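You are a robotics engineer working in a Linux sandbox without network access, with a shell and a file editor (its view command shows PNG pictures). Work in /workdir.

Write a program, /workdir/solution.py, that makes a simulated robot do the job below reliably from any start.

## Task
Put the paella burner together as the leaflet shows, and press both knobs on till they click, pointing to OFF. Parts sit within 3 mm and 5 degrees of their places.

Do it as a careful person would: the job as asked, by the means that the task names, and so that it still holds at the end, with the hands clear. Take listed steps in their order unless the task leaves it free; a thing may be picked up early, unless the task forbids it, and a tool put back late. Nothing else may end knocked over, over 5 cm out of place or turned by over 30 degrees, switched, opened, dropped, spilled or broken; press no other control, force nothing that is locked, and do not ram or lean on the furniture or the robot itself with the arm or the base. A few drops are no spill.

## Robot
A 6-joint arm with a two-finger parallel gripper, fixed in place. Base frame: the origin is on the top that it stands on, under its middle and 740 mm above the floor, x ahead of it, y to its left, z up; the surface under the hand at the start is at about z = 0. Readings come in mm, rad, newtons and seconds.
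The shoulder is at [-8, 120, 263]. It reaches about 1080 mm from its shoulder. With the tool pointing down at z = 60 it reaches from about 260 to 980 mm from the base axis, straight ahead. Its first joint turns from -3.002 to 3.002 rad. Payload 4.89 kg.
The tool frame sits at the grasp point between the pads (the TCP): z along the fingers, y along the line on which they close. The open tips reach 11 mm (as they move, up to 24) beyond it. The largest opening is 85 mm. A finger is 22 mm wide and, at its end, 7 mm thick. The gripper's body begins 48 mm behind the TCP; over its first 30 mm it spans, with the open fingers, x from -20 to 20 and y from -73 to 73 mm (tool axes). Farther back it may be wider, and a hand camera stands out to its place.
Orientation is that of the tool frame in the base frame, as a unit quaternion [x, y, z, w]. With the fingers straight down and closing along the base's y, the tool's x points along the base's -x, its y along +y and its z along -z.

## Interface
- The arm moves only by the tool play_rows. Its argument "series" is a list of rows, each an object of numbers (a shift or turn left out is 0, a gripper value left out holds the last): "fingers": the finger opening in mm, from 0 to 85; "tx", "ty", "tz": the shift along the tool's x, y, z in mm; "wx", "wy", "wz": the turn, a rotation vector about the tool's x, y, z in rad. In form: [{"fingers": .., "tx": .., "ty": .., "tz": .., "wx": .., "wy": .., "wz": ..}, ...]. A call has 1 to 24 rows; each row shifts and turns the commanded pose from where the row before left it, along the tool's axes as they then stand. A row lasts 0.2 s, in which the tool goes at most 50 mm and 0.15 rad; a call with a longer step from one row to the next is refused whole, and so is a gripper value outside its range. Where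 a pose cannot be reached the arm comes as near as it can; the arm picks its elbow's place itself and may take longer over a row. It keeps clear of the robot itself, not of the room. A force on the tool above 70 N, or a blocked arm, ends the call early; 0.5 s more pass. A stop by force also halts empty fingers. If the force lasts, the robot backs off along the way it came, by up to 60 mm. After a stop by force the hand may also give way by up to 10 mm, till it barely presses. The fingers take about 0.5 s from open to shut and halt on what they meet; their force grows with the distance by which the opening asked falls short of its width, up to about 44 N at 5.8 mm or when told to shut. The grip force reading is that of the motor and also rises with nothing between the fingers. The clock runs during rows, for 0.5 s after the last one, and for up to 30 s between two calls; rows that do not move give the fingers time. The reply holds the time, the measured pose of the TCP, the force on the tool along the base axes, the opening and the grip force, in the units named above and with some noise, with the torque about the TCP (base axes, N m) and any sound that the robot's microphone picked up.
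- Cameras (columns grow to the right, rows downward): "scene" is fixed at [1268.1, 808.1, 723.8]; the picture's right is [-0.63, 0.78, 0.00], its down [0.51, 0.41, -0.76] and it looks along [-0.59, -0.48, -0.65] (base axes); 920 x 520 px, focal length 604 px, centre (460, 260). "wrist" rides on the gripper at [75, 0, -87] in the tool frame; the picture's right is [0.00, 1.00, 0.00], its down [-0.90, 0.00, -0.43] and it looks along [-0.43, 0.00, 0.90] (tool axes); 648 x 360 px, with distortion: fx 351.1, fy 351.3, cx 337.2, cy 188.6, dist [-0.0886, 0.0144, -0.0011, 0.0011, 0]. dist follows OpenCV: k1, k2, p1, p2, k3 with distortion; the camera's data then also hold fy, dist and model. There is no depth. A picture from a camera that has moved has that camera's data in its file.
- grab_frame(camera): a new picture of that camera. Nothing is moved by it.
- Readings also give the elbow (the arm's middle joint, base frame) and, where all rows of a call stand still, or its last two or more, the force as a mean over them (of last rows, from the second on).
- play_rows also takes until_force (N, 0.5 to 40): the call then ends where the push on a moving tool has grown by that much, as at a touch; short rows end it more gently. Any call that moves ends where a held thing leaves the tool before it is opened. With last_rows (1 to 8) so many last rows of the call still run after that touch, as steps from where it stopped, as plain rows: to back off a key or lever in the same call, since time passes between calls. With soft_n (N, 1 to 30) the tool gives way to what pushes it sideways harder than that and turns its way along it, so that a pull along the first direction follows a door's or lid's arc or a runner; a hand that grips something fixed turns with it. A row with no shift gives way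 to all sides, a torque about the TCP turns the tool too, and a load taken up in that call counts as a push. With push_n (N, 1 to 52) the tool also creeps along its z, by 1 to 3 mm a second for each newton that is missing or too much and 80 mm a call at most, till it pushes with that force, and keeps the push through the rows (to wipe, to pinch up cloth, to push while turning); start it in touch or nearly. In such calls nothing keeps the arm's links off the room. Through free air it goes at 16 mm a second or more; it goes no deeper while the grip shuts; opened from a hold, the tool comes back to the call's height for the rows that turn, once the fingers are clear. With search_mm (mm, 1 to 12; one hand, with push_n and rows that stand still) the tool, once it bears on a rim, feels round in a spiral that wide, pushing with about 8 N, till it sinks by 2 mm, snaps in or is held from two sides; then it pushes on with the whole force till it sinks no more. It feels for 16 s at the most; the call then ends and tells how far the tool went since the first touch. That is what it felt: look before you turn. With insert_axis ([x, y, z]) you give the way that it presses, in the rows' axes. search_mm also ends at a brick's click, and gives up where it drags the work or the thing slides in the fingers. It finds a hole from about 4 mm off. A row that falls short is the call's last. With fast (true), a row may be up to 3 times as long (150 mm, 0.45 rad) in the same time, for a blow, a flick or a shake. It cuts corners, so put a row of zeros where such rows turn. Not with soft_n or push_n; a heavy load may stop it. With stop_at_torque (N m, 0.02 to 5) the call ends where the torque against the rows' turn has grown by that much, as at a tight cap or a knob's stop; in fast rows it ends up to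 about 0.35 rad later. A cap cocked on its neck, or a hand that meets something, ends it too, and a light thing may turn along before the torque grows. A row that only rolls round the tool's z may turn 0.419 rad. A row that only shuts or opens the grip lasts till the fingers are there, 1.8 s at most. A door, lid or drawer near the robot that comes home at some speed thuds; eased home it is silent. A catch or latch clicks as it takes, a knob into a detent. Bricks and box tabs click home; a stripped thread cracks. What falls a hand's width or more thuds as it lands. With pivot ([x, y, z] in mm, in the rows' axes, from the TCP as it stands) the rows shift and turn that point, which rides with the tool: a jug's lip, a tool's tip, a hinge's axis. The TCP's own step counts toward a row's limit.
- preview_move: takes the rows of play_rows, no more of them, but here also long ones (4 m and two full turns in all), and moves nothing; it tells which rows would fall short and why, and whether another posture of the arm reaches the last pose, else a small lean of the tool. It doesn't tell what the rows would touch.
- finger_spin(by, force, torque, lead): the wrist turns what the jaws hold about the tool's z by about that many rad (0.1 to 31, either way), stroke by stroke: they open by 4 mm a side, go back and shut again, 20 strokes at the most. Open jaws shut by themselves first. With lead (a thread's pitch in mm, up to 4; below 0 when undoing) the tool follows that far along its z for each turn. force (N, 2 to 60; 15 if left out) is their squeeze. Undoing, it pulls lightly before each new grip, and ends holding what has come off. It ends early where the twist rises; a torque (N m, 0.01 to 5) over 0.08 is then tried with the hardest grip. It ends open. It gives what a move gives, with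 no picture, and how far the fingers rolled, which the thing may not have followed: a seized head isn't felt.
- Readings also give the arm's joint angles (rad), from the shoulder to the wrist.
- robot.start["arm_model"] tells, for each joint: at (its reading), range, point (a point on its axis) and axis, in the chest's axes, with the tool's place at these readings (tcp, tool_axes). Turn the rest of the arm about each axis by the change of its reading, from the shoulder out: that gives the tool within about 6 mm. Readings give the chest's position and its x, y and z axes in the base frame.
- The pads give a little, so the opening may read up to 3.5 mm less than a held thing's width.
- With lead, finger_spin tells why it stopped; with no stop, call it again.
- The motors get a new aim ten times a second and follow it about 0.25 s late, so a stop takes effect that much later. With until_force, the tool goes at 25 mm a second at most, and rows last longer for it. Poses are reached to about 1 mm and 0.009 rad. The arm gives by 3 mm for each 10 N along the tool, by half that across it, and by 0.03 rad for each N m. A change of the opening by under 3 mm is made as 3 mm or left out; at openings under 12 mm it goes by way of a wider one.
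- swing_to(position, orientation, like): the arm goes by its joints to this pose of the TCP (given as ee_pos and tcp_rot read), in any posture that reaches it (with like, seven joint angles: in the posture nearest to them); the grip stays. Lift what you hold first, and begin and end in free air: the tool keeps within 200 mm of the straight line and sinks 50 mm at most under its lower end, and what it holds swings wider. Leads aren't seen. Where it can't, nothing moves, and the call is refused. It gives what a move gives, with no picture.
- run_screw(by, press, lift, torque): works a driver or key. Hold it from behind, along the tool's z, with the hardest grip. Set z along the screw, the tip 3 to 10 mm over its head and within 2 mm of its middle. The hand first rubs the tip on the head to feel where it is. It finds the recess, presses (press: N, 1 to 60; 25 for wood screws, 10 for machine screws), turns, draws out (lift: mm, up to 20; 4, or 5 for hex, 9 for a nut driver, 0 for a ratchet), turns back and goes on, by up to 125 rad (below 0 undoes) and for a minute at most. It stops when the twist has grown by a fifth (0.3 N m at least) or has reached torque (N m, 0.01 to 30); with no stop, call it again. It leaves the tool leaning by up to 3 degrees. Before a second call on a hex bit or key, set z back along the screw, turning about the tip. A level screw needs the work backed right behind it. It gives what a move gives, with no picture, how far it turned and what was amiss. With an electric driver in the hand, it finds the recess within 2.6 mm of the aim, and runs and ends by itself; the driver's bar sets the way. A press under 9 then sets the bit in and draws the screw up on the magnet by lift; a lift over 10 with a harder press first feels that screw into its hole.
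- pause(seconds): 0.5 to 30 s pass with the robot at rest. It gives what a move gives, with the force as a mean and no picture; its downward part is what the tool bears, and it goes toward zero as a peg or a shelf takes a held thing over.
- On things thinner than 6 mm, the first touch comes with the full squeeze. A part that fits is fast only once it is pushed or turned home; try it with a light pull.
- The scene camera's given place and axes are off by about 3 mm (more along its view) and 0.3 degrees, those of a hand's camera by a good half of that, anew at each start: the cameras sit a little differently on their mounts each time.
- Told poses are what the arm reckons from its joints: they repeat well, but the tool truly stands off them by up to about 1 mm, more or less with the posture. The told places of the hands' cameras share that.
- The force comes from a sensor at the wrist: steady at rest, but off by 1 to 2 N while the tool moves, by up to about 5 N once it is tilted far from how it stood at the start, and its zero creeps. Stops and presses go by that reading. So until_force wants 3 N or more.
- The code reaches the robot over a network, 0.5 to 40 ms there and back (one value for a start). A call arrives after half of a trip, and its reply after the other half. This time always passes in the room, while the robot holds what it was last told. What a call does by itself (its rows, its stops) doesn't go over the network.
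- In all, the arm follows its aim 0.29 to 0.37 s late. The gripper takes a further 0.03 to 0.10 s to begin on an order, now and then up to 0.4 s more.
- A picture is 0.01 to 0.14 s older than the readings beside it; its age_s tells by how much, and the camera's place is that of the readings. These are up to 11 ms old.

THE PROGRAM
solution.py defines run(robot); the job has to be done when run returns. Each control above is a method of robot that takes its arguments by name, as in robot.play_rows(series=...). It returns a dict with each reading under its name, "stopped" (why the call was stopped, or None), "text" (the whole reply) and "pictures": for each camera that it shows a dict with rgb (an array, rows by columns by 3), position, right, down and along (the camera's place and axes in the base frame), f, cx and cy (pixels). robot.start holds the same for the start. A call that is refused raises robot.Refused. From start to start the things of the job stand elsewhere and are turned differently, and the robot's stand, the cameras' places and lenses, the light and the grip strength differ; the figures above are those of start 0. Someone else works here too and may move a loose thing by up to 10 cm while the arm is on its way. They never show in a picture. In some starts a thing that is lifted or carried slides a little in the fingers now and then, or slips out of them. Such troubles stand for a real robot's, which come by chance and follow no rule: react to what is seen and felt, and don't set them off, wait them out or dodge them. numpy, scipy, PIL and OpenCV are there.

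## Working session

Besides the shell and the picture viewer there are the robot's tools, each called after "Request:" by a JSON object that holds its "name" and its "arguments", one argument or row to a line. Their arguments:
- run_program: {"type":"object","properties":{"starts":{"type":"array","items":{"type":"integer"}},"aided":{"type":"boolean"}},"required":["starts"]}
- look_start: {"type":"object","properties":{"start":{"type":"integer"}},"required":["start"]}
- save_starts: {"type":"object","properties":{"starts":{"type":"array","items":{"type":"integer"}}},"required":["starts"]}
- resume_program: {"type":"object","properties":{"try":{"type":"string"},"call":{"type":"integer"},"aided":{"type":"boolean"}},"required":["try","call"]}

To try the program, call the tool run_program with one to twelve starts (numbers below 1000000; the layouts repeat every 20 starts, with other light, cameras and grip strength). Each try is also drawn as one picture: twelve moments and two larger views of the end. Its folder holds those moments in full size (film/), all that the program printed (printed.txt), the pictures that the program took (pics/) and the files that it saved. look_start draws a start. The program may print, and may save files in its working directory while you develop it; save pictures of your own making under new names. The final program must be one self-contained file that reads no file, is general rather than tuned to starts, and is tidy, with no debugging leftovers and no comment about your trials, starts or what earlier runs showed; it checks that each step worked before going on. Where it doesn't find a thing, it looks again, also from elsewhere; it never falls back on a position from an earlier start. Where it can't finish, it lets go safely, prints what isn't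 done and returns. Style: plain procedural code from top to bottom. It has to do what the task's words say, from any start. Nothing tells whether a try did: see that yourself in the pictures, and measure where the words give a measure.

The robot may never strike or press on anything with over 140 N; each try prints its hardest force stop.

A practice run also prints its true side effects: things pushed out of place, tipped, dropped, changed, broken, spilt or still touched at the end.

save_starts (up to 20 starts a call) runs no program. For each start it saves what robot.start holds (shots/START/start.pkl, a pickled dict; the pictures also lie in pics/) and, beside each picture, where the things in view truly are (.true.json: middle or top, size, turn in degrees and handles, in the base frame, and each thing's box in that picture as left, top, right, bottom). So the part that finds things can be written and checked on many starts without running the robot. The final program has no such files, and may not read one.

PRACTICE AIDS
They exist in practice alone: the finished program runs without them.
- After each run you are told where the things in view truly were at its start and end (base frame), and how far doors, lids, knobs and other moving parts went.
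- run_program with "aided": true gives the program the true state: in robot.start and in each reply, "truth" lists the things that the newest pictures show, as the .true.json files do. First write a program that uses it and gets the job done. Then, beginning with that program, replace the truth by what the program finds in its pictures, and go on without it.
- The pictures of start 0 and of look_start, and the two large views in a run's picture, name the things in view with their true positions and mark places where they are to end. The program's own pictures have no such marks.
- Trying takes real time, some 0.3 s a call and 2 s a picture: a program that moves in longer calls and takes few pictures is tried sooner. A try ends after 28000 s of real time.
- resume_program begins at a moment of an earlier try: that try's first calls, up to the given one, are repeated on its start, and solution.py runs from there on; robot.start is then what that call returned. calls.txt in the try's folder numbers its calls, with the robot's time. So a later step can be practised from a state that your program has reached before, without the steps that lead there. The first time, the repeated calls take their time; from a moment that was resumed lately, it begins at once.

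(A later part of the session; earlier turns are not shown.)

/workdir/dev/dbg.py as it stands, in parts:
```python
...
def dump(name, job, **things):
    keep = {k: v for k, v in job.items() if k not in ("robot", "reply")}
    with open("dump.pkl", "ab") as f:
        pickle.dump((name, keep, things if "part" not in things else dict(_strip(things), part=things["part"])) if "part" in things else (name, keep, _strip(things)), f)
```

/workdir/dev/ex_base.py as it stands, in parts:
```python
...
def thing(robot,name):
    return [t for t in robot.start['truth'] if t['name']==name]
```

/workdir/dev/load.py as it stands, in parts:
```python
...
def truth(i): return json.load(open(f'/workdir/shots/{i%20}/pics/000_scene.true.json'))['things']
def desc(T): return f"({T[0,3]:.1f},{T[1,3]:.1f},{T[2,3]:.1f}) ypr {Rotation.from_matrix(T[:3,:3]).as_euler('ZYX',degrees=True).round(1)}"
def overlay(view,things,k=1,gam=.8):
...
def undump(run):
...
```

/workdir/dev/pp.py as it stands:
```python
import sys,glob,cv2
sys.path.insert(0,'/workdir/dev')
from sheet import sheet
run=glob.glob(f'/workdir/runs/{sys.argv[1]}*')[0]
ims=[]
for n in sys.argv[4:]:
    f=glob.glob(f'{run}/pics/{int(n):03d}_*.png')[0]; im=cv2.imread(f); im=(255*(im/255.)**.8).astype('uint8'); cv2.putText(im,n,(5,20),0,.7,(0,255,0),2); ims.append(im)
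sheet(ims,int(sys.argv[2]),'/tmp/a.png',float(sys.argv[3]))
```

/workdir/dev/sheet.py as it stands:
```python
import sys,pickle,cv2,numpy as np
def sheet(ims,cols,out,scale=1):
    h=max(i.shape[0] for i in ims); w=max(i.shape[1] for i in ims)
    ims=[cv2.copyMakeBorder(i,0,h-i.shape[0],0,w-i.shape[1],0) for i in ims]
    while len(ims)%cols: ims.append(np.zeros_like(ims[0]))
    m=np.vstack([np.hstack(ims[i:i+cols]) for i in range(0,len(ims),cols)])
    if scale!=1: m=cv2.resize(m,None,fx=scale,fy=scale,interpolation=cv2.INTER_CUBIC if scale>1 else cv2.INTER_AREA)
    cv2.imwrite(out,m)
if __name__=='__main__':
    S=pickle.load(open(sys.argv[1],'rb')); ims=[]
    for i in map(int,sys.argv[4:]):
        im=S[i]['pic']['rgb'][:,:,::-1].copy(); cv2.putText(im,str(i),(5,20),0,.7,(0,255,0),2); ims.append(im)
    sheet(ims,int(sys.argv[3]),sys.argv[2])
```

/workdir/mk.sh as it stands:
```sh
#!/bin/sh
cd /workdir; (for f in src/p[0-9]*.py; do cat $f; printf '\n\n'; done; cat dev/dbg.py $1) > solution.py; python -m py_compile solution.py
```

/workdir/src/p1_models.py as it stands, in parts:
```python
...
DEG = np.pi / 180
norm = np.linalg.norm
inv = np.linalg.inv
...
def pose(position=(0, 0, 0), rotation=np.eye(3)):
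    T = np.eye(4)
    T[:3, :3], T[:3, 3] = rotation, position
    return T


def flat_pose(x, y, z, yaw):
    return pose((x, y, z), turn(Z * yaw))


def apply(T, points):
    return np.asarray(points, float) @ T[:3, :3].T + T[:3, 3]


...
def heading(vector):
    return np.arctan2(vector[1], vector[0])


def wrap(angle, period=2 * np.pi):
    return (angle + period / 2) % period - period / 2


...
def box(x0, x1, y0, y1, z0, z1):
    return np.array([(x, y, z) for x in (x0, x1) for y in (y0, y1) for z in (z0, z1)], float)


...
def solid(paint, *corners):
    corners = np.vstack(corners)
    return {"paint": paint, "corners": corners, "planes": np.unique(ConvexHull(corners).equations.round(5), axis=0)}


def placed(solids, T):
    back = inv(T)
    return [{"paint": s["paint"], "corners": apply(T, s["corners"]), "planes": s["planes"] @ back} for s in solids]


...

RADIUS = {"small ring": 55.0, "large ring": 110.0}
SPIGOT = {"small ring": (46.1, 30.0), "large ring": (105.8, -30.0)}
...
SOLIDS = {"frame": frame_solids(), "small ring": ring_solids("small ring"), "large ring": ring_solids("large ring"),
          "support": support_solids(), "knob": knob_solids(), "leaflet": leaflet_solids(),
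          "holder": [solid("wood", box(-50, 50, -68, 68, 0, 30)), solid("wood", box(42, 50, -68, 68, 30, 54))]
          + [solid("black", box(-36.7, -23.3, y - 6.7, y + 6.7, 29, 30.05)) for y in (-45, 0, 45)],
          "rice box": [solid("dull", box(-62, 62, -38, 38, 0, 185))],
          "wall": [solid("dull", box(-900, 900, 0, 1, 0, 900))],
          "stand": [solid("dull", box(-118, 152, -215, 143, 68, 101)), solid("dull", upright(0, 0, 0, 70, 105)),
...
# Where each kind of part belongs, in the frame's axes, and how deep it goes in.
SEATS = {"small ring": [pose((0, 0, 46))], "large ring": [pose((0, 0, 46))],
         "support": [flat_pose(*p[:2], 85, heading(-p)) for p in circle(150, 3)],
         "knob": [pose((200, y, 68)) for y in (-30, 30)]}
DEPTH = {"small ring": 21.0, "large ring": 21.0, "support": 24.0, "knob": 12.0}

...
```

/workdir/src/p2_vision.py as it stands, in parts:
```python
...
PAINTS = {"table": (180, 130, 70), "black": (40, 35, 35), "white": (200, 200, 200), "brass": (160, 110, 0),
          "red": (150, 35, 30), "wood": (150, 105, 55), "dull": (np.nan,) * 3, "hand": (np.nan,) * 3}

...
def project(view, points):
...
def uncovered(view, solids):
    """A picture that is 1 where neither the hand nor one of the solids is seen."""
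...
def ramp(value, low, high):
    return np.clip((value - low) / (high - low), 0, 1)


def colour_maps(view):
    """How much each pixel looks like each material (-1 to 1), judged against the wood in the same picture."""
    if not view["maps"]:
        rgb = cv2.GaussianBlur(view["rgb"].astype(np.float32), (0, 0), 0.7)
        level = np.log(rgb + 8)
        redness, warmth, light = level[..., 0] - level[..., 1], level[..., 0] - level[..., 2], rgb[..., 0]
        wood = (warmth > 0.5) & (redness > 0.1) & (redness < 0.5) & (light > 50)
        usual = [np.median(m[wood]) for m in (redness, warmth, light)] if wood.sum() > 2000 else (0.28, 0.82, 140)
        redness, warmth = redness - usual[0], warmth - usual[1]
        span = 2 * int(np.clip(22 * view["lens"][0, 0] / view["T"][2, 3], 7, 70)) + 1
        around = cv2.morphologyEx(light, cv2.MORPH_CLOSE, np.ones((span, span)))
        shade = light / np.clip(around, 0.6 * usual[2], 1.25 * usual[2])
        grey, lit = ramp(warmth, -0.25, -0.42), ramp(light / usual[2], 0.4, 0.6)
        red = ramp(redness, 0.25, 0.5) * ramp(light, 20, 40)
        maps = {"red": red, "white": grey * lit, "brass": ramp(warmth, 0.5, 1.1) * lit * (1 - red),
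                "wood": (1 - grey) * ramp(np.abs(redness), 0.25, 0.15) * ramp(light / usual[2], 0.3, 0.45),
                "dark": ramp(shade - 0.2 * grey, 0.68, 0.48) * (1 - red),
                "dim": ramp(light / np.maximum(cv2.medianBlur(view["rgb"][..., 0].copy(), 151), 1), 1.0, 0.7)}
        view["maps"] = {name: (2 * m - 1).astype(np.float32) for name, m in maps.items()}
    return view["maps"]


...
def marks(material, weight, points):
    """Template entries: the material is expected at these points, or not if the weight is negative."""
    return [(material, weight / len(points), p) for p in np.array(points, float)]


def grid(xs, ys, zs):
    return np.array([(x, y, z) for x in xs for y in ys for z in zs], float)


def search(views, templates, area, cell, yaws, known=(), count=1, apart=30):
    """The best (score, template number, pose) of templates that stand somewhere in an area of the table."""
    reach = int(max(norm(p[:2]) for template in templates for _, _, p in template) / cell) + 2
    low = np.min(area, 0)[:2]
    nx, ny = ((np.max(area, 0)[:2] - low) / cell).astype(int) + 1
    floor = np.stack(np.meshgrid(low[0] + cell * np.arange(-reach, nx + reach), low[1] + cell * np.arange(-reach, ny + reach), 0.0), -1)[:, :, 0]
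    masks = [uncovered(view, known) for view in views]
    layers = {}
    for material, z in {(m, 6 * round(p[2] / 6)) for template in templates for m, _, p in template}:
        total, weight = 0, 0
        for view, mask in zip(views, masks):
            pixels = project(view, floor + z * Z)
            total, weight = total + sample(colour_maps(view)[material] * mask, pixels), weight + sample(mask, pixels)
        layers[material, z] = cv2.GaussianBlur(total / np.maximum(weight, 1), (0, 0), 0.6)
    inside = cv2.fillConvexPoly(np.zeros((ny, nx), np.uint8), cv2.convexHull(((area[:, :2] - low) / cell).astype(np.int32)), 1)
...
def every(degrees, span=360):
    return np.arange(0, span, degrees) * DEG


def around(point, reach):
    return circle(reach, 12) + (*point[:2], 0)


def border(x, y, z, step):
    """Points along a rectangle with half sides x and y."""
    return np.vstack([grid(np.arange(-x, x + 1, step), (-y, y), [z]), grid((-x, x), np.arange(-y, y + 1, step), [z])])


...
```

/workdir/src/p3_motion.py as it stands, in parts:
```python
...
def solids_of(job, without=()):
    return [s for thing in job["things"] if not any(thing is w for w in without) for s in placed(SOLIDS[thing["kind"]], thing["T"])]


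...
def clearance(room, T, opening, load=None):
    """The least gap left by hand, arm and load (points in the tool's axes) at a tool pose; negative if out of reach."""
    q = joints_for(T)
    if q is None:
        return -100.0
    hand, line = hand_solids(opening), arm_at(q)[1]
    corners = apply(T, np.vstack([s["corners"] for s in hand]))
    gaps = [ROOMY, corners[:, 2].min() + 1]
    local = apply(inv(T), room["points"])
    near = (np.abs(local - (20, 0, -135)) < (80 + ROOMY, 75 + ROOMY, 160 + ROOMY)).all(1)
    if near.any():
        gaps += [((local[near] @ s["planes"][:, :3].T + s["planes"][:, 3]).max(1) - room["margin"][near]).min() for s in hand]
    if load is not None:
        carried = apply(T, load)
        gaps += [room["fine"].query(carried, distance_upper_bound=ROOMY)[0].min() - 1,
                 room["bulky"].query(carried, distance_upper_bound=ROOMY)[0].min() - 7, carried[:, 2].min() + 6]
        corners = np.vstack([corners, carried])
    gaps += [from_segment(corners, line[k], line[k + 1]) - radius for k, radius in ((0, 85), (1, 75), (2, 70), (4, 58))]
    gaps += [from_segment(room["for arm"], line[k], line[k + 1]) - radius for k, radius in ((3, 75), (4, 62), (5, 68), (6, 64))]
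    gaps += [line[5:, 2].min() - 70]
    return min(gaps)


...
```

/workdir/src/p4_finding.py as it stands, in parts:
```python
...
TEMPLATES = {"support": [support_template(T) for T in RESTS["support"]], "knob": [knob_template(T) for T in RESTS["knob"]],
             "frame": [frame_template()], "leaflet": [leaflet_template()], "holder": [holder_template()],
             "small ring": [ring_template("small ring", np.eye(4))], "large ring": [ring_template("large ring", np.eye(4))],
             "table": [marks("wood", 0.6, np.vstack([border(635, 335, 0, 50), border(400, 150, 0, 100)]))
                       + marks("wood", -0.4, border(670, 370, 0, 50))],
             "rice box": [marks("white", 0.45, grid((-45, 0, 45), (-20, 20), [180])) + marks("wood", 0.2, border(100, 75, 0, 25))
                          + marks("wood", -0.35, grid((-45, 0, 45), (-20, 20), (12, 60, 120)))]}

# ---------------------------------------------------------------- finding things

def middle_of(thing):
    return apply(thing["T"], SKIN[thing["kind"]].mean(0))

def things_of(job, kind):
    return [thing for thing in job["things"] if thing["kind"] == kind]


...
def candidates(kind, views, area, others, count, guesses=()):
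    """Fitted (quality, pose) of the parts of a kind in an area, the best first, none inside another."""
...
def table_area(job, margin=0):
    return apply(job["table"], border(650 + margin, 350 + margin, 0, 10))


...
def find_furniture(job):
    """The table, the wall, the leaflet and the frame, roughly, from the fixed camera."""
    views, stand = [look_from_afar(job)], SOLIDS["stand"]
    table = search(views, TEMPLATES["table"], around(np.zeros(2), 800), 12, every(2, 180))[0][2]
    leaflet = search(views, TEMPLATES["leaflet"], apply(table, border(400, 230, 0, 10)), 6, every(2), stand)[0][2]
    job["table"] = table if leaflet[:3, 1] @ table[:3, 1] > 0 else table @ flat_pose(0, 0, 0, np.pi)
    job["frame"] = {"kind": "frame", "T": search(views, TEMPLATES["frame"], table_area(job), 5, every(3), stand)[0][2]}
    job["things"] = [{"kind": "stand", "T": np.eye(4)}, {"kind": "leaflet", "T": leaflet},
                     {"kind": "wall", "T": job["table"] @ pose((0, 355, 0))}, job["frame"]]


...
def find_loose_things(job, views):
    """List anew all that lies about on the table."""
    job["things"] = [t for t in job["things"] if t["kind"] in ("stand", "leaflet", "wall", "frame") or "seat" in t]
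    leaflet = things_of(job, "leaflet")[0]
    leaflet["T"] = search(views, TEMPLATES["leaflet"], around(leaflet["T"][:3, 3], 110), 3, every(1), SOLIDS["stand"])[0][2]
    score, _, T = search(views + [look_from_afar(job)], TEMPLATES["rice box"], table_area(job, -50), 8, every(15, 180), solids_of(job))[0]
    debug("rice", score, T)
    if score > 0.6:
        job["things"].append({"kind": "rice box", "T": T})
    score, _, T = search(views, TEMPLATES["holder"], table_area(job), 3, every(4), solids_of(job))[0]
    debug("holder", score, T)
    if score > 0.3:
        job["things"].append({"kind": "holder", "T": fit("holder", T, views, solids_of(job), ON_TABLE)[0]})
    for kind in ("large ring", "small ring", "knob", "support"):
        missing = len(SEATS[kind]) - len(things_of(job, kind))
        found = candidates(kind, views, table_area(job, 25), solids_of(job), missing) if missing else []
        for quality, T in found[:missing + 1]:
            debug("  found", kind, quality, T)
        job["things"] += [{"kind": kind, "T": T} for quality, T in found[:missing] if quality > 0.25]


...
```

View /tmp/a.png

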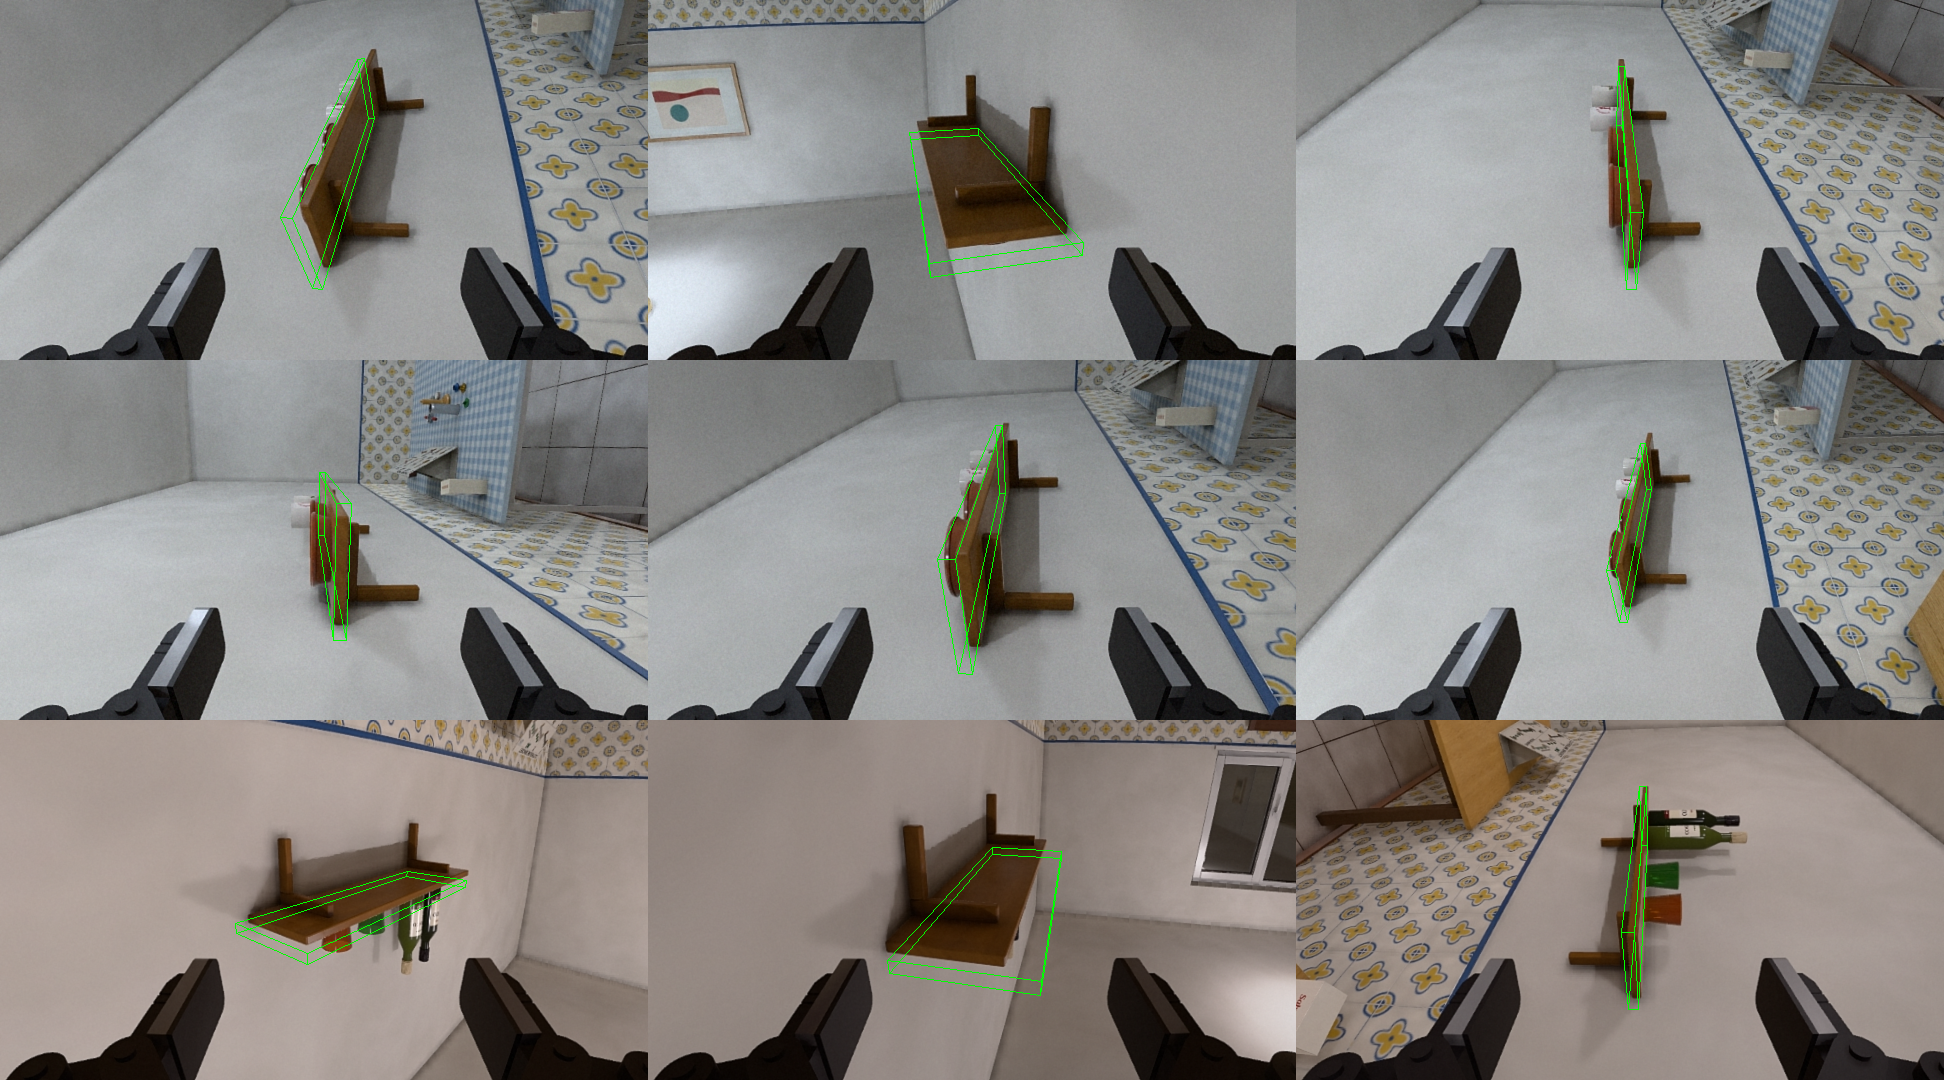

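```bash
cd /workdir
python - <<'E'
p='src/p1_models.py'; s=open(p).read()
s=s.replace('''          "wall": [solid("dull", box(-900, 900, 0, 1, 0, 900))],''','''          "wall": wall_solids(),''')
s=s.replace('''RADIUS = {"small ring"''','''def wall_solids():
    """In the table's axes: the wall behind it, and a shelf on its brackets at either end."""
    shelf = [box(695, 1000, 172, 360, 682, 900), box(770, 805, 210, 360, 660, 682), box(770, 805, 335, 360, 540, 682)]
    return [solid("dull", c) for c in [box(-1000, 1000, 355, 356, 0, 900)] + shelf + [c * (-1, 1, 1) for c in shelf]]


RADIUS = {"small ring"''',1)
s=s.replace('"small ring": [pose((0, 0, 46))], "large ring": [pose((0, 0, 46))]','"small ring": [pose((0, 0, 56))], "large ring": [pose((0, 0, 56))]')
s=s.replace('"small ring": 21.0, "large ring": 21.0','"small ring": 11.0, "large ring": 11.0')
open(p,'w').write(s)
p='src/p4_finding.py'; s=open(p).read()
s=s.replace('job["table"] @ pose((0, 355, 0))','job["table"]')
open(p,'w').write(s)
p='src/p3_motion.py'; s=open(p).read()
s=s.replace('((3, 75), (4, 62), (5, 68), (6, 64))','((2, 66), (3, 82), (4, 62), (5, 68), (6, 64))')
open(p,'w').write(s)
E
cat > dev/ev1.py <<'E'
exec(open('load.py').read())
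import sys
def debug(*a): pass
HOLD={0:(215,365),1:(215,315),2:(237,314),4:(215,315),5:(215,315),7:(414,-115),8:(230,364),9:(220,316),10:(218,282),11:(215,365),14:(215,315),15:(415,-115)}
for s in map(int,sys.argv[1:]):
    _,job,d=undump(f'009_start{s}')[0]; V=d['views']; B=job['table']
    job['things'][2]['T']=B
    look_from_afar=lambda job:V[-1]
    t=time.time(); find_loose_things(job,V[:-1])
    out=[]
    for th in job['things']:
        if th['kind']=='holder': out.append(f"holder {norm(th['T'][:2,3]-HOLD[s]):.0f} {heading(th['T'][:3,0])/DEG:.0f}")
        if th['kind']=='rice box': out.append(f"rice {desc(inv(B)@th['T'])[:28]}")
    for tr in truth(s):
        k='support' if tr['name']=='pan support' else 'knob' if 'knob' in tr['name'] else None
        if k:
            c=(38.5,0,5) if k=='support' else (0,0,12)
            out.append(k[0]+'%.0f'%min([norm(apply(th['T'],c)-tr['centre']) for th in things_of(job,k)]+[999]))
    print(s,out,'%.0fs'%(time.time()-t))
E
cd dev; (python ev1.py 0 1 2 4 5 7 > /tmp/o1 &  python ev1.py 8 9 10 11 14 15 > /tmp/o2; wait); cat /tmp/o1 /tmp/o2
```

```text
0 ['holder 3 0', 's5', 's2', 's191', 'k3', 'k3'] 11s
1 ['rice (216.0,140.0,0.0) ypr [-180.', 'holder 1 1', 's159', 's4', 's3', 'k2', 'k2'] 10s
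2 ['rice (-600.0,92.0,0.0) ypr [-15. ', 'holder 1 1', 's2', 's2', 's134', 'k2', 'k1'] 8s
4 ['holder 1 -0', 's2', 's102', 's1', 'k1', 'k1'] 7s
5 ['rice (600.0,-180.0,0.0) ypr [-60.', 'holder 75 178', 's3', 's47', 's103', 'k2', 'k204'] 7s
7 ['holder 2 -91', 's3', 's154', 's141', 'k2', 'k4'] 6s
8 ['holder 2 1', 's2', 's3', 's99', 'k1', 'k2'] 11s
9 ['holder 2 -3', 's2', 's146', 's2', 'k2', 'k2'] 10s
10 ['holder 1 -2', 's1', 's2', 's133', 'k2', 'k2'] 8s
11 ['holder 1 -0', 's53', 's2', 's1', 'k1', 'k1'] 7s
14 ['holder 2 0', 's2', 's2', 's4', 'k2', 'k2'] 7s
15 ['holder 1 -90', 's2', 's3', 's2', 'k2', 'k2'] 9s
```

```bash
cd /workdir/dev && cat > t.py <<'E'
exec(open('load.py').read())
ims=[]
for s in (0,1,5,8):
    _,job,d=undump(f'009_start{s}')[0]; V=d['views']; B=job['table']
    for k in (4,5,8):
        v=V[k]; m=colour_maps(v)
        im=v['rgb'][:,:,::-1].copy()
        w=np.dstack([np.clip((m[c]+1)*127,0,255) for c in ('white','wood','red')]).astype(np.uint8)
        ims.append(np.hstack([cv2.resize(im,(480,270)),cv2.resize(w,(480,270))]))
sheet(ims,3,'/tmp/a.png',.66)
E
python t.py
```

```text
(no output)
```

View /tmp/a.png

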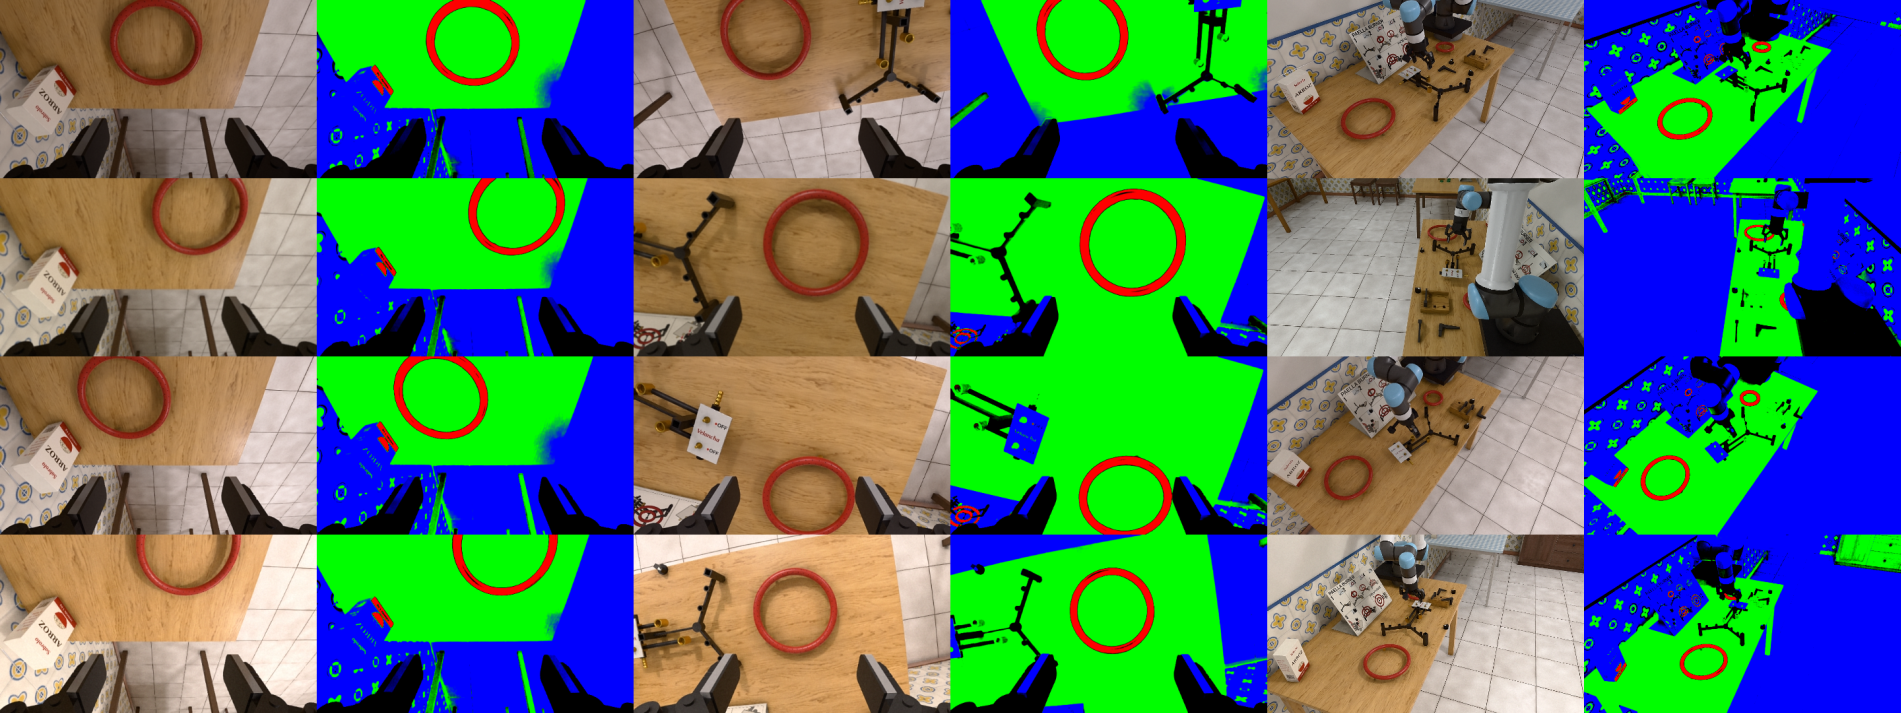

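```bash
cd /workdir && python - <<'E'
p='src/p1_models.py'; s=open(p).read()
s=s.replace('[solid("black", box(-36.7','[solid("hole", box(-36.7')
open(p,'w').write(s)
p='src/p2_vision.py'; s=open(p).read()
s=s.replace('"wood": (150, 105, 55),','"wood": (150, 105, 55), "hole": (40, 35, 35),')
s=s.replace('masks = [uncovered(view, known) for view in views]','masks = [uncovered(view, [s for s in known if s["paint"] not in ("wood", "hole")]) for view in views]')
open(p,'w').write(s)
p='src/p3_motion.py'; s=open(p).read()
s=s.replace('''    return [s for thing in job["things"] if not any(thing is w for w in without) for s in placed(SOLIDS[thing["kind"]], thing["T"])]''',
'''    """The solids that may hide something on the table."""
    things = [t for t in job["things"] if t["kind"] != "wall" and not any(t is w for w in without)]
    return [s for thing in things for s in placed(SOLIDS[thing["kind"]], thing["T"])]''')
open(p,'w').write(s)
p='src/p4_finding.py'; s=open(p).read()
a=s.index('             "rice box": [marks'); b=s.index('\n\n\n# ---------------------------------------------------------------- finding things')
s=s[:a]+'''             "rice box": [marks("white", 0.3, grid((-35, 0, 35), (-15, 15), (72, 150))) + marks("wood", 0.15, grid((-40, 0, 40), [-50], [0]))
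                          + marks("red", 0.25, grid(range(-40, 41, 20), [-32], [12])) + marks("wood", 0.1, grid((-75, 75), [-30], [0]))
                          + marks("wood", -0.2, grid((-35, 0, 35), (-15, 15), [12]))]}'''+s[b:]
s=s.replace('table_area(job, -50), 8, every(15, 180)','table_area(job, -40), 6, every(10)')
open(p,'w').write(s)
p='dev/ev1.py'; s=open(p).read()
s=s.replace('def debug(*a): pass','def debug(*a):\n    if a[0] in ("rice","holder"): print(a[0],round(a[1],2),end=" ")')
open(p,'w').write(s)
E
cd dev; (python ev1.py 0 1 2 4 5 7 > /tmp/o1 &  python ev1.py 8 9 10 11 14 15 > /tmp/o2; wait); cat /tmp/o1 /tmp/o2
```

```text
rice 0.86 holder 0.69 0 ['rice (-524.0,256.0,0.0) ypr [20. ', 'holder 3 0', 's5', 's2', 's4', 'k3', 'k3'] 6s
rice 0.86 holder 0.6 1 ['rice (-542.0,244.0,0.0) ypr [20. ', 'holder 1 1', 's3', 's4', 's3', 'k2', 'k2'] 9s
rice 0.86 holder 0.6 2 ['rice (-524.0,250.0,0.0) ypr [20. ', 'holder 1 1', 's2', 's2', 's1', 'k2', 'k1'] 11s
rice 0.83 holder 0.6 4 ['rice (-518.0,250.0,0.0) ypr [10. ', 'holder 1 -0', 's2', 's4', 's1', 'k1', 'k1'] 11s
rice 0.87 holder 0.63 5 ['rice (-530.0,238.0,0.0) ypr [20. ', 'holder 75 178', 's1', 's1', 's1', 'k2', 'k204'] 11s
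rice 0.79 holder 0.67 7 ['rice (-514.0,244.0,0.0) ypr [10. ', 'holder 2 -91', 's3', 's3', 's3', 'k2', 'k4'] 11s
rice 0.81 holder 0.66 8 ['rice (-512.0,244.0,0.0) ypr [20. ', 'holder 2 1', 's2', 's3', 's3', 'k1', 'k2'] 6s
rice 0.87 holder 0.62 9 ['rice (-518.0,244.0,0.0) ypr [20. ', 'holder 2 -3', 's2', 's2', 's2', 'k2', 'k2'] 9s
rice 0.86 holder 0.6 10 ['rice (-518.0,244.0,0.0) ypr [20. ', 'holder 1 -2', 's1', 's2', 's2', 'k2', 'k2'] 11s
rice 0.85 holder 0.53 11 ['rice (-530.0,238.0,0.0) ypr [20. ', 'holder 1 -0', 's1', 's2', 's1', 'k1', 'k1'] 11s
rice 0.88 holder 0.51 14 ['rice (-524.0,250.0,0.0) ypr [10. ', 'holder 2 0', 's2', 's2', 's4', 'k2', 'k2'] 12s
rice 0.84 holder 0.52 15 ['rice (-514.0,244.0,0.0) ypr [10. ', 'holder 1 -90', 's2', 's3', 's2', 'k2', 'k2'] 13s
```

```bash
cd /workdir && python - <<'E'
p='src/p2_vision.py'; s=open(p).read()
s=s.replace('''                "dim": ramp(''','''                "edge": ramp(np.hypot(*np.gradient(cv2.GaussianBlur(level[..., 0], (0, 0), 1))), 0.015, 0.06),
                "dim": ramp(''')
open(p,'w').write(s)
E
cat > dev/t.py <<'E'
exec(open('load.py').read())
HOLD={0:(215,365,0),1:(215,315,0),2:(237,314,2),4:(215,315,0),5:(215,315,0),7:(414,-115,-90),8:(230,364,2),9:(220,316,-3),10:(218,282,-2),11:(215,365,0),14:(215,315,0),15:(415,-115,-90)}
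def tpl(w):
    return (marks("dark", w[0], grid((-33, -27), (-48, -42, -3, 3, 42, 48), [30]))
            + marks("dark", -w[1], grid((-43, -30, -17), (-60, -22, 22, 60), [30]))
            + marks("wood", w[2], grid((0, 25), (-60, -22, 22, 60), [30]))
            + marks("dim", w[3], border(48, 66, 12, 12)) + marks("dim", -w[4], border(66, 84, 0, 12))
            + marks("edge", w[5], np.vstack([grid([-50],range(-60,61,10),[30]),grid(range(-40,41,10),(-68,68),[30]),grid((42,50),range(-60,61,20),[54])]))
            + marks("edge", -w[6], border(68,86,0,12)))
Ws=[(.3,.15,.15,.25,.15,0,0),(.2,.05,.1,.15,.1,.3,.1),(.15,.05,.1,.1,.05,.45,.1),(.15,.1,.1,.15,.15,.35,0)]
for s in HOLD:
    _,job,d=undump(f'009_start{s}')[0]; V=d['views'][:-1]
    job['things']=job['things'][:4]; K=solids_of(job); o=[]
    for w in Ws:
        r=search(V,[tpl(w)],around(np.array(HOLD[s]),300),3,every(4),K,6,15)
        ok=[norm(T[:2,3]-HOLD[s][:2])<16 and abs(wrap(heading(T[:3,0])-HOLD[s][2]*DEG))<.3 for _,_,T in r]
        o.append('%.2f/%.2f'%(max([a for (a,_,_),k in zip(r,ok) if k]+[0]),max(a for (a,_,_),k in zip(r,ok) if not k)))
    print(s,o)
E
cd dev; python t.py
```

```text
0 ['0.69/0.52', '0.42/0.19', '0.34/0.11', '0.38/0.16']
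1 ['0.59/0.48', '0.43/0.25', '0.37/0.19', '0.40/0.22']
2 ['0.61/0.46', '0.42/0.23', '0.37/0.21', '0.39/0.23']
4 ['0.61/0.60', '0.41/0.43', '0.34/0.37', '0.39/0.41']
5 ['0.56/0.63', '0.42/0.40', '0.38/0.34', '0.39/0.38']
7 ['0.67/0.52', '0.44/0.24', '0.37/0.19', '0.42/0.24']
8 ['0.66/0.50', '0.50/0.22', '0.45/0.18', '0.48/0.21']
9 ['0.62/0.50', '0.38/0.22', '0.29/0.15', '0.35/0.20']
10 ['0.59/0.46', '0.39/0.24', '0.35/0.22', '0.38/0.24']
11 ['0.53/0.48', '0.41/0.26', '0.39/0.19', '0.39/0.23']
14 ['0.51/0.47', '0.37/0.30', '0.36/0.27', '0.39/0.30']
15 ['0.52/0.43', '0.31/0.29', '0.25/0.21', '0.31/0.22']
```

```bash
cd /workdir/dev && cat > t.py <<'E'
exec(open('load.py').read())
ims=[]
for s,H in ((4,(215,315,0)),(5,(215,315,0)),(15,(415,-115,-90))):
    _,job,d=undump(f'009_start{s}')[0]; V=d['views'][:-1]
    job['things']=job['things'][:4]; K=solids_of(job)
    r=search(V,TEMPLATES['holder'],around(np.array(H),300),3,every(4),K,3,15); print([(round(a,2),desc(T)) for a,_,T in r])
    for k in (0,1,7):
        v=V[k]; c=project(v,np.array([[H[0],H[1],20.]]))[0].astype(int); m=colour_maps(v)
        w=np.dstack([np.clip((m[c_]+1)*127,0,255) for c_ in ('dim','dark','edge')]).astype(np.uint8)
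        for im in (overlay(v,[('holder',flat_pose(H[0],H[1],0,H[2]*DEG))]),w):
            im=cv2.copyMakeBorder(im,200,200,200,200,0); ims.append(im[c[1]+120:c[1]+280,c[0]+120:c[0]+280])
sheet(ims,6,'/tmp/a.png',1.9)
E
python t.py
```

```text
[(0.61, '(215.0,312.0,0.0) ypr [0. 0. 0.]'), (0.6, '(215.0,360.0,0.0) ypr [0. 0. 0.]'), (0.49, '(155.0,357.0,0.0) ypr [-176.    0.    0.]')]
[(0.63, '(155.0,357.0,0.0) ypr [180.   0.   0.]'), (0.61, '(215.0,357.0,0.0) ypr [-4.  0.  0.]'), (0.56, '(215.0,315.0,0.0) ypr [0. 0. 0.]')]
[(0.52, '(415.0,-115.0,0.0) ypr [-88.   0.   0.]'), (0.43, '(415.0,-58.0,0.0) ypr [88.  0.  0.]'), (0.39, '(460.0,-181.0,0.0) ypr [104.   0.   0.]')]
```

View /tmp/a.png

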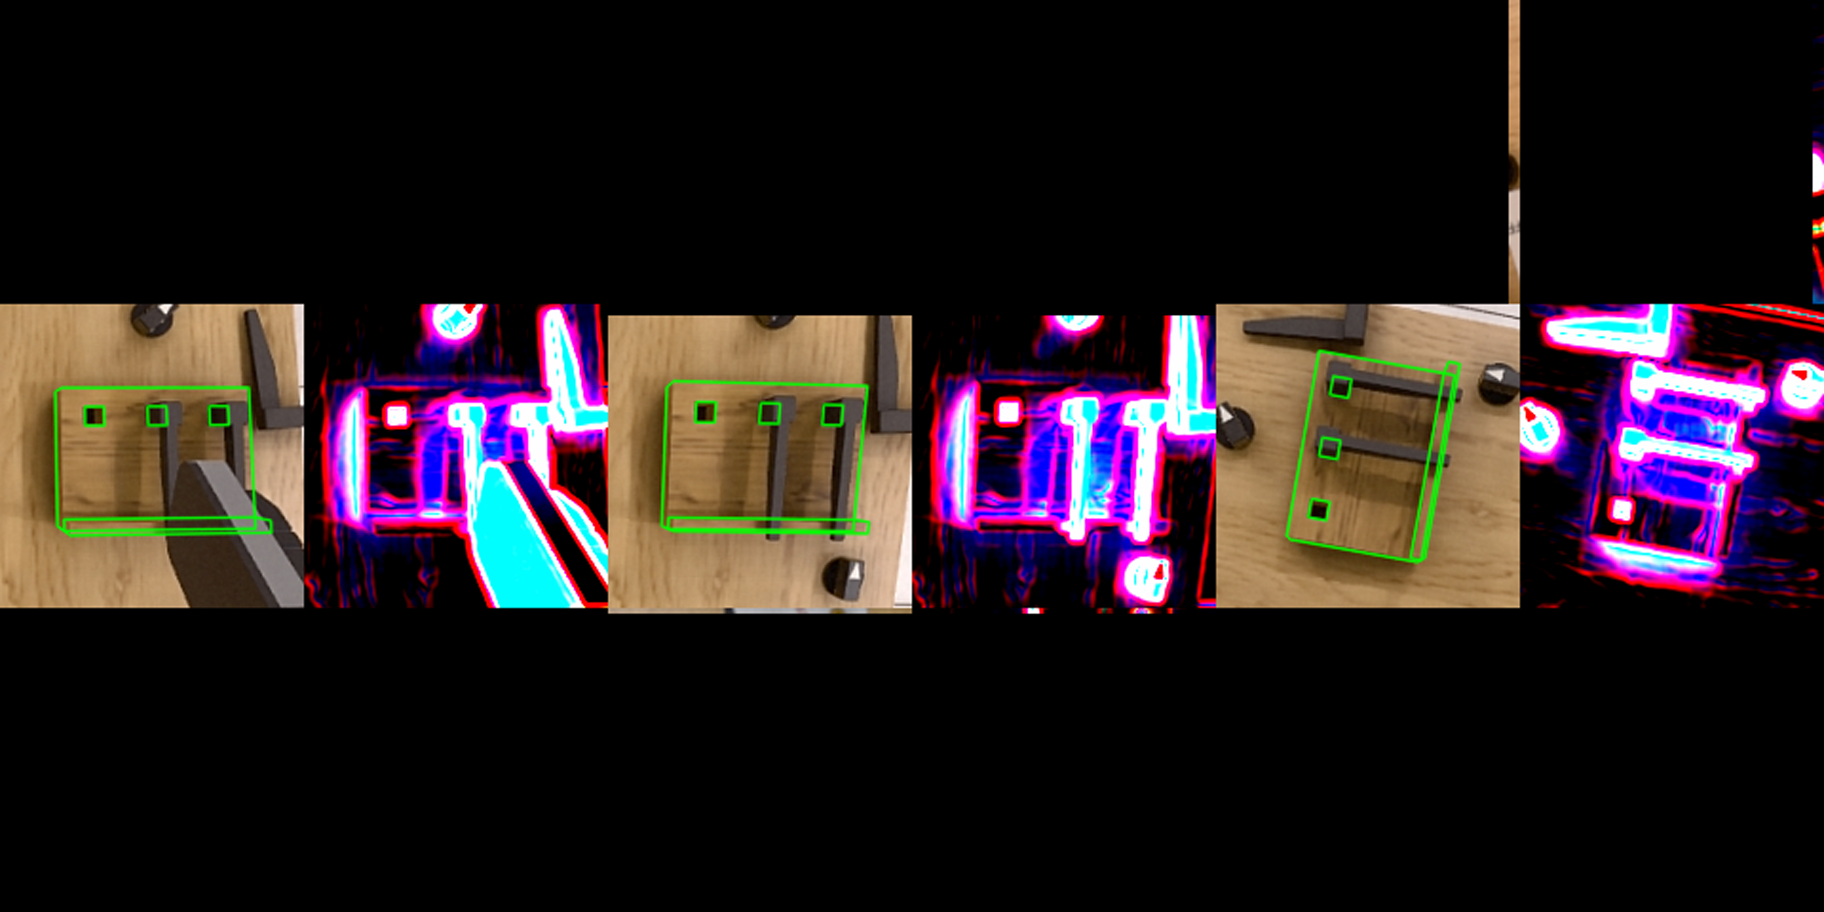

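```bash
cd /workdir && cat > dev/t.py <<'E'
exec(open('load.py').read())
import sys
HOLD={0:(215,365,0),1:(215,315,0),2:(237,314,2),4:(215,315,0),5:(215,315,0),7:(414,-115,-90),8:(230,364,2),9:(220,316,-3),10:(218,282,-2),11:(215,365,0),14:(215,315,0),15:(415,-115,-90)}
def tpl(w):
    return (marks("dark", w[0], grid((-33, -27), (-48, -42, -3, 3, 42, 48), [30]))
            + marks("dark", -w[1], grid((-43, -30, -17), (-60, -22, 22, 60), [30]))
            + marks("wood", w[2], grid((0, 25), (-60, -22, 22, 60), [30]))
            + marks("dim", w[3], border(48, 66, 12, 12)) + marks("dim", -w[4], border(66, 84, 0, 12))
            + marks("edge", w[5], np.vstack([grid([-50],range(-60,61,10),[30]),grid(range(-40,41,10),(-68,68),[30]),grid((42,50),range(-60,61,20),[54])]))
            + marks("edge", -w[6], border(68,86,0,12)))
Ws=[(.3,.15,.15,.25,.15,0,0),(.2,.05,.1,.15,.1,.3,.1),(.15,.05,.1,.1,.05,.45,.1),(.25,.1,.1,.15,.1,.3,0)]
for s in map(int,sys.argv[1:]):
    _,job,d=undump(f'009_start{s}')[0]; V=d['views'][:-1]
    job['things']=job['things'][:4]; o=[]
    for kind in ("large ring", "small ring", "knob", "support"):
        n=len(SEATS[kind]); f=candidates(kind,V,table_area(job,25),solids_of(job),n); o.append([round(float(q),2) for q,_ in f[:n+1]])
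        job['things']+=[dict(kind=kind,T=T) for q,T in f[:n]]
    K=solids_of(job)
    for w in Ws:
        r=search(V,[tpl(w)],table_area(job),3,every(4),K,6,15)
        ok=[norm(T[:2,3]-HOLD[s][:2])<16 and abs(wrap(heading(T[:3,0])-HOLD[s][2]*DEG))<.3 for _,_,T in r]
        o.append('%.2f/%.2f'%(max([a for (a,_,_),k in zip(r,ok) if k]+[0]),max(a for (a,_,_),k in zip(r,ok) if not k)))
    print(s,o)
E
cd dev; (python t.py 0 1 2 4 5 7 > /tmp/o1 &  python t.py 8 9 10 11 14 15 > /tmp/o2; wait); cat /tmp/o1 /tmp/o2
```

```text
0 [[0.88], [0.91], [0.87, 0.85, 0.11], [0.92, 0.82, 0.66], '0.59/0.42', '0.35/0.16', '0.27/0.12', '0.35/0.13']
1 [[0.86], [0.82], [0.87, 0.86, 0.39], [0.83, 0.81, 0.61, 0.21], '0.52/0.40', '0.37/0.19', '0.32/0.17', '0.38/0.18']
2 [[0.86], [0.88], [0.82, 0.81, 0.18], [0.86, 0.73, 0.54, 0.15], '0.52/0.36', '0.36/0.16', '0.32/0.13', '0.38/0.17']
4 [[0.82], [0.79], [0.82, 0.79, 0.16], [0.9, 0.82, 0.59, 0.4], '0.50/0.46', '0.33/0.31', '0.28/0.26', '0.34/0.30']
5 [[0.9], [0.89], [0.87, 0.66, 0.2], [0.65, 0.65, 0.59, 0.2], '0.43/0.36', '0.29/0.22', '0.27/0.20', '0.31/0.22']
7 [[0.85], [0.9], [0.83, 0.59, 0.06], [0.8, 0.66, 0.64], '0.50/0.38', '0.31/0.15', '0.25/0.15', '0.31/0.15']
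8 [[0.84], [0.85], [0.88, 0.87, 0.2], [0.89, 0.64, 0.63, 0.24], '0.62/0.41', '0.46/0.17', '0.41/0.17', '0.47/0.15']
9 [[0.87], [0.88], [0.88, 0.87, 0.21], [0.88, 0.87, 0.63, 0.41], '0.52/0.38', '0.30/0.18', '0.22/0.20', '0.31/0.18']
10 [[0.84], [0.86], [0.89, 0.84, 0.22], [0.91, 0.81, 0.63], '0.51/0.36', '0.33/0.19', '0.29/0.18', '0.37/0.19']
11 [[0.86], [0.88], [0.85, 0.84, 0.2], [0.89, 0.67, 0.47, 0.23], '0.49/0.37', '0.33/0.17', '0.31/0.16', '0.36/0.17']
14 [[0.85], [0.9], [0.89, 0.88, 0.22], [0.87, 0.84, 0.82, 0.27], '0.50/0.46', '0.36/0.21', '0.36/0.19', '0.43/0.27']
15 [[0.91], [0.86], [0.84, 0.83, 0.23], [0.82, 0.82, 0.78, 0.2], '0.53/0.40', '0.32/0.14', '0.26/0.12', '0.36/0.15']
```

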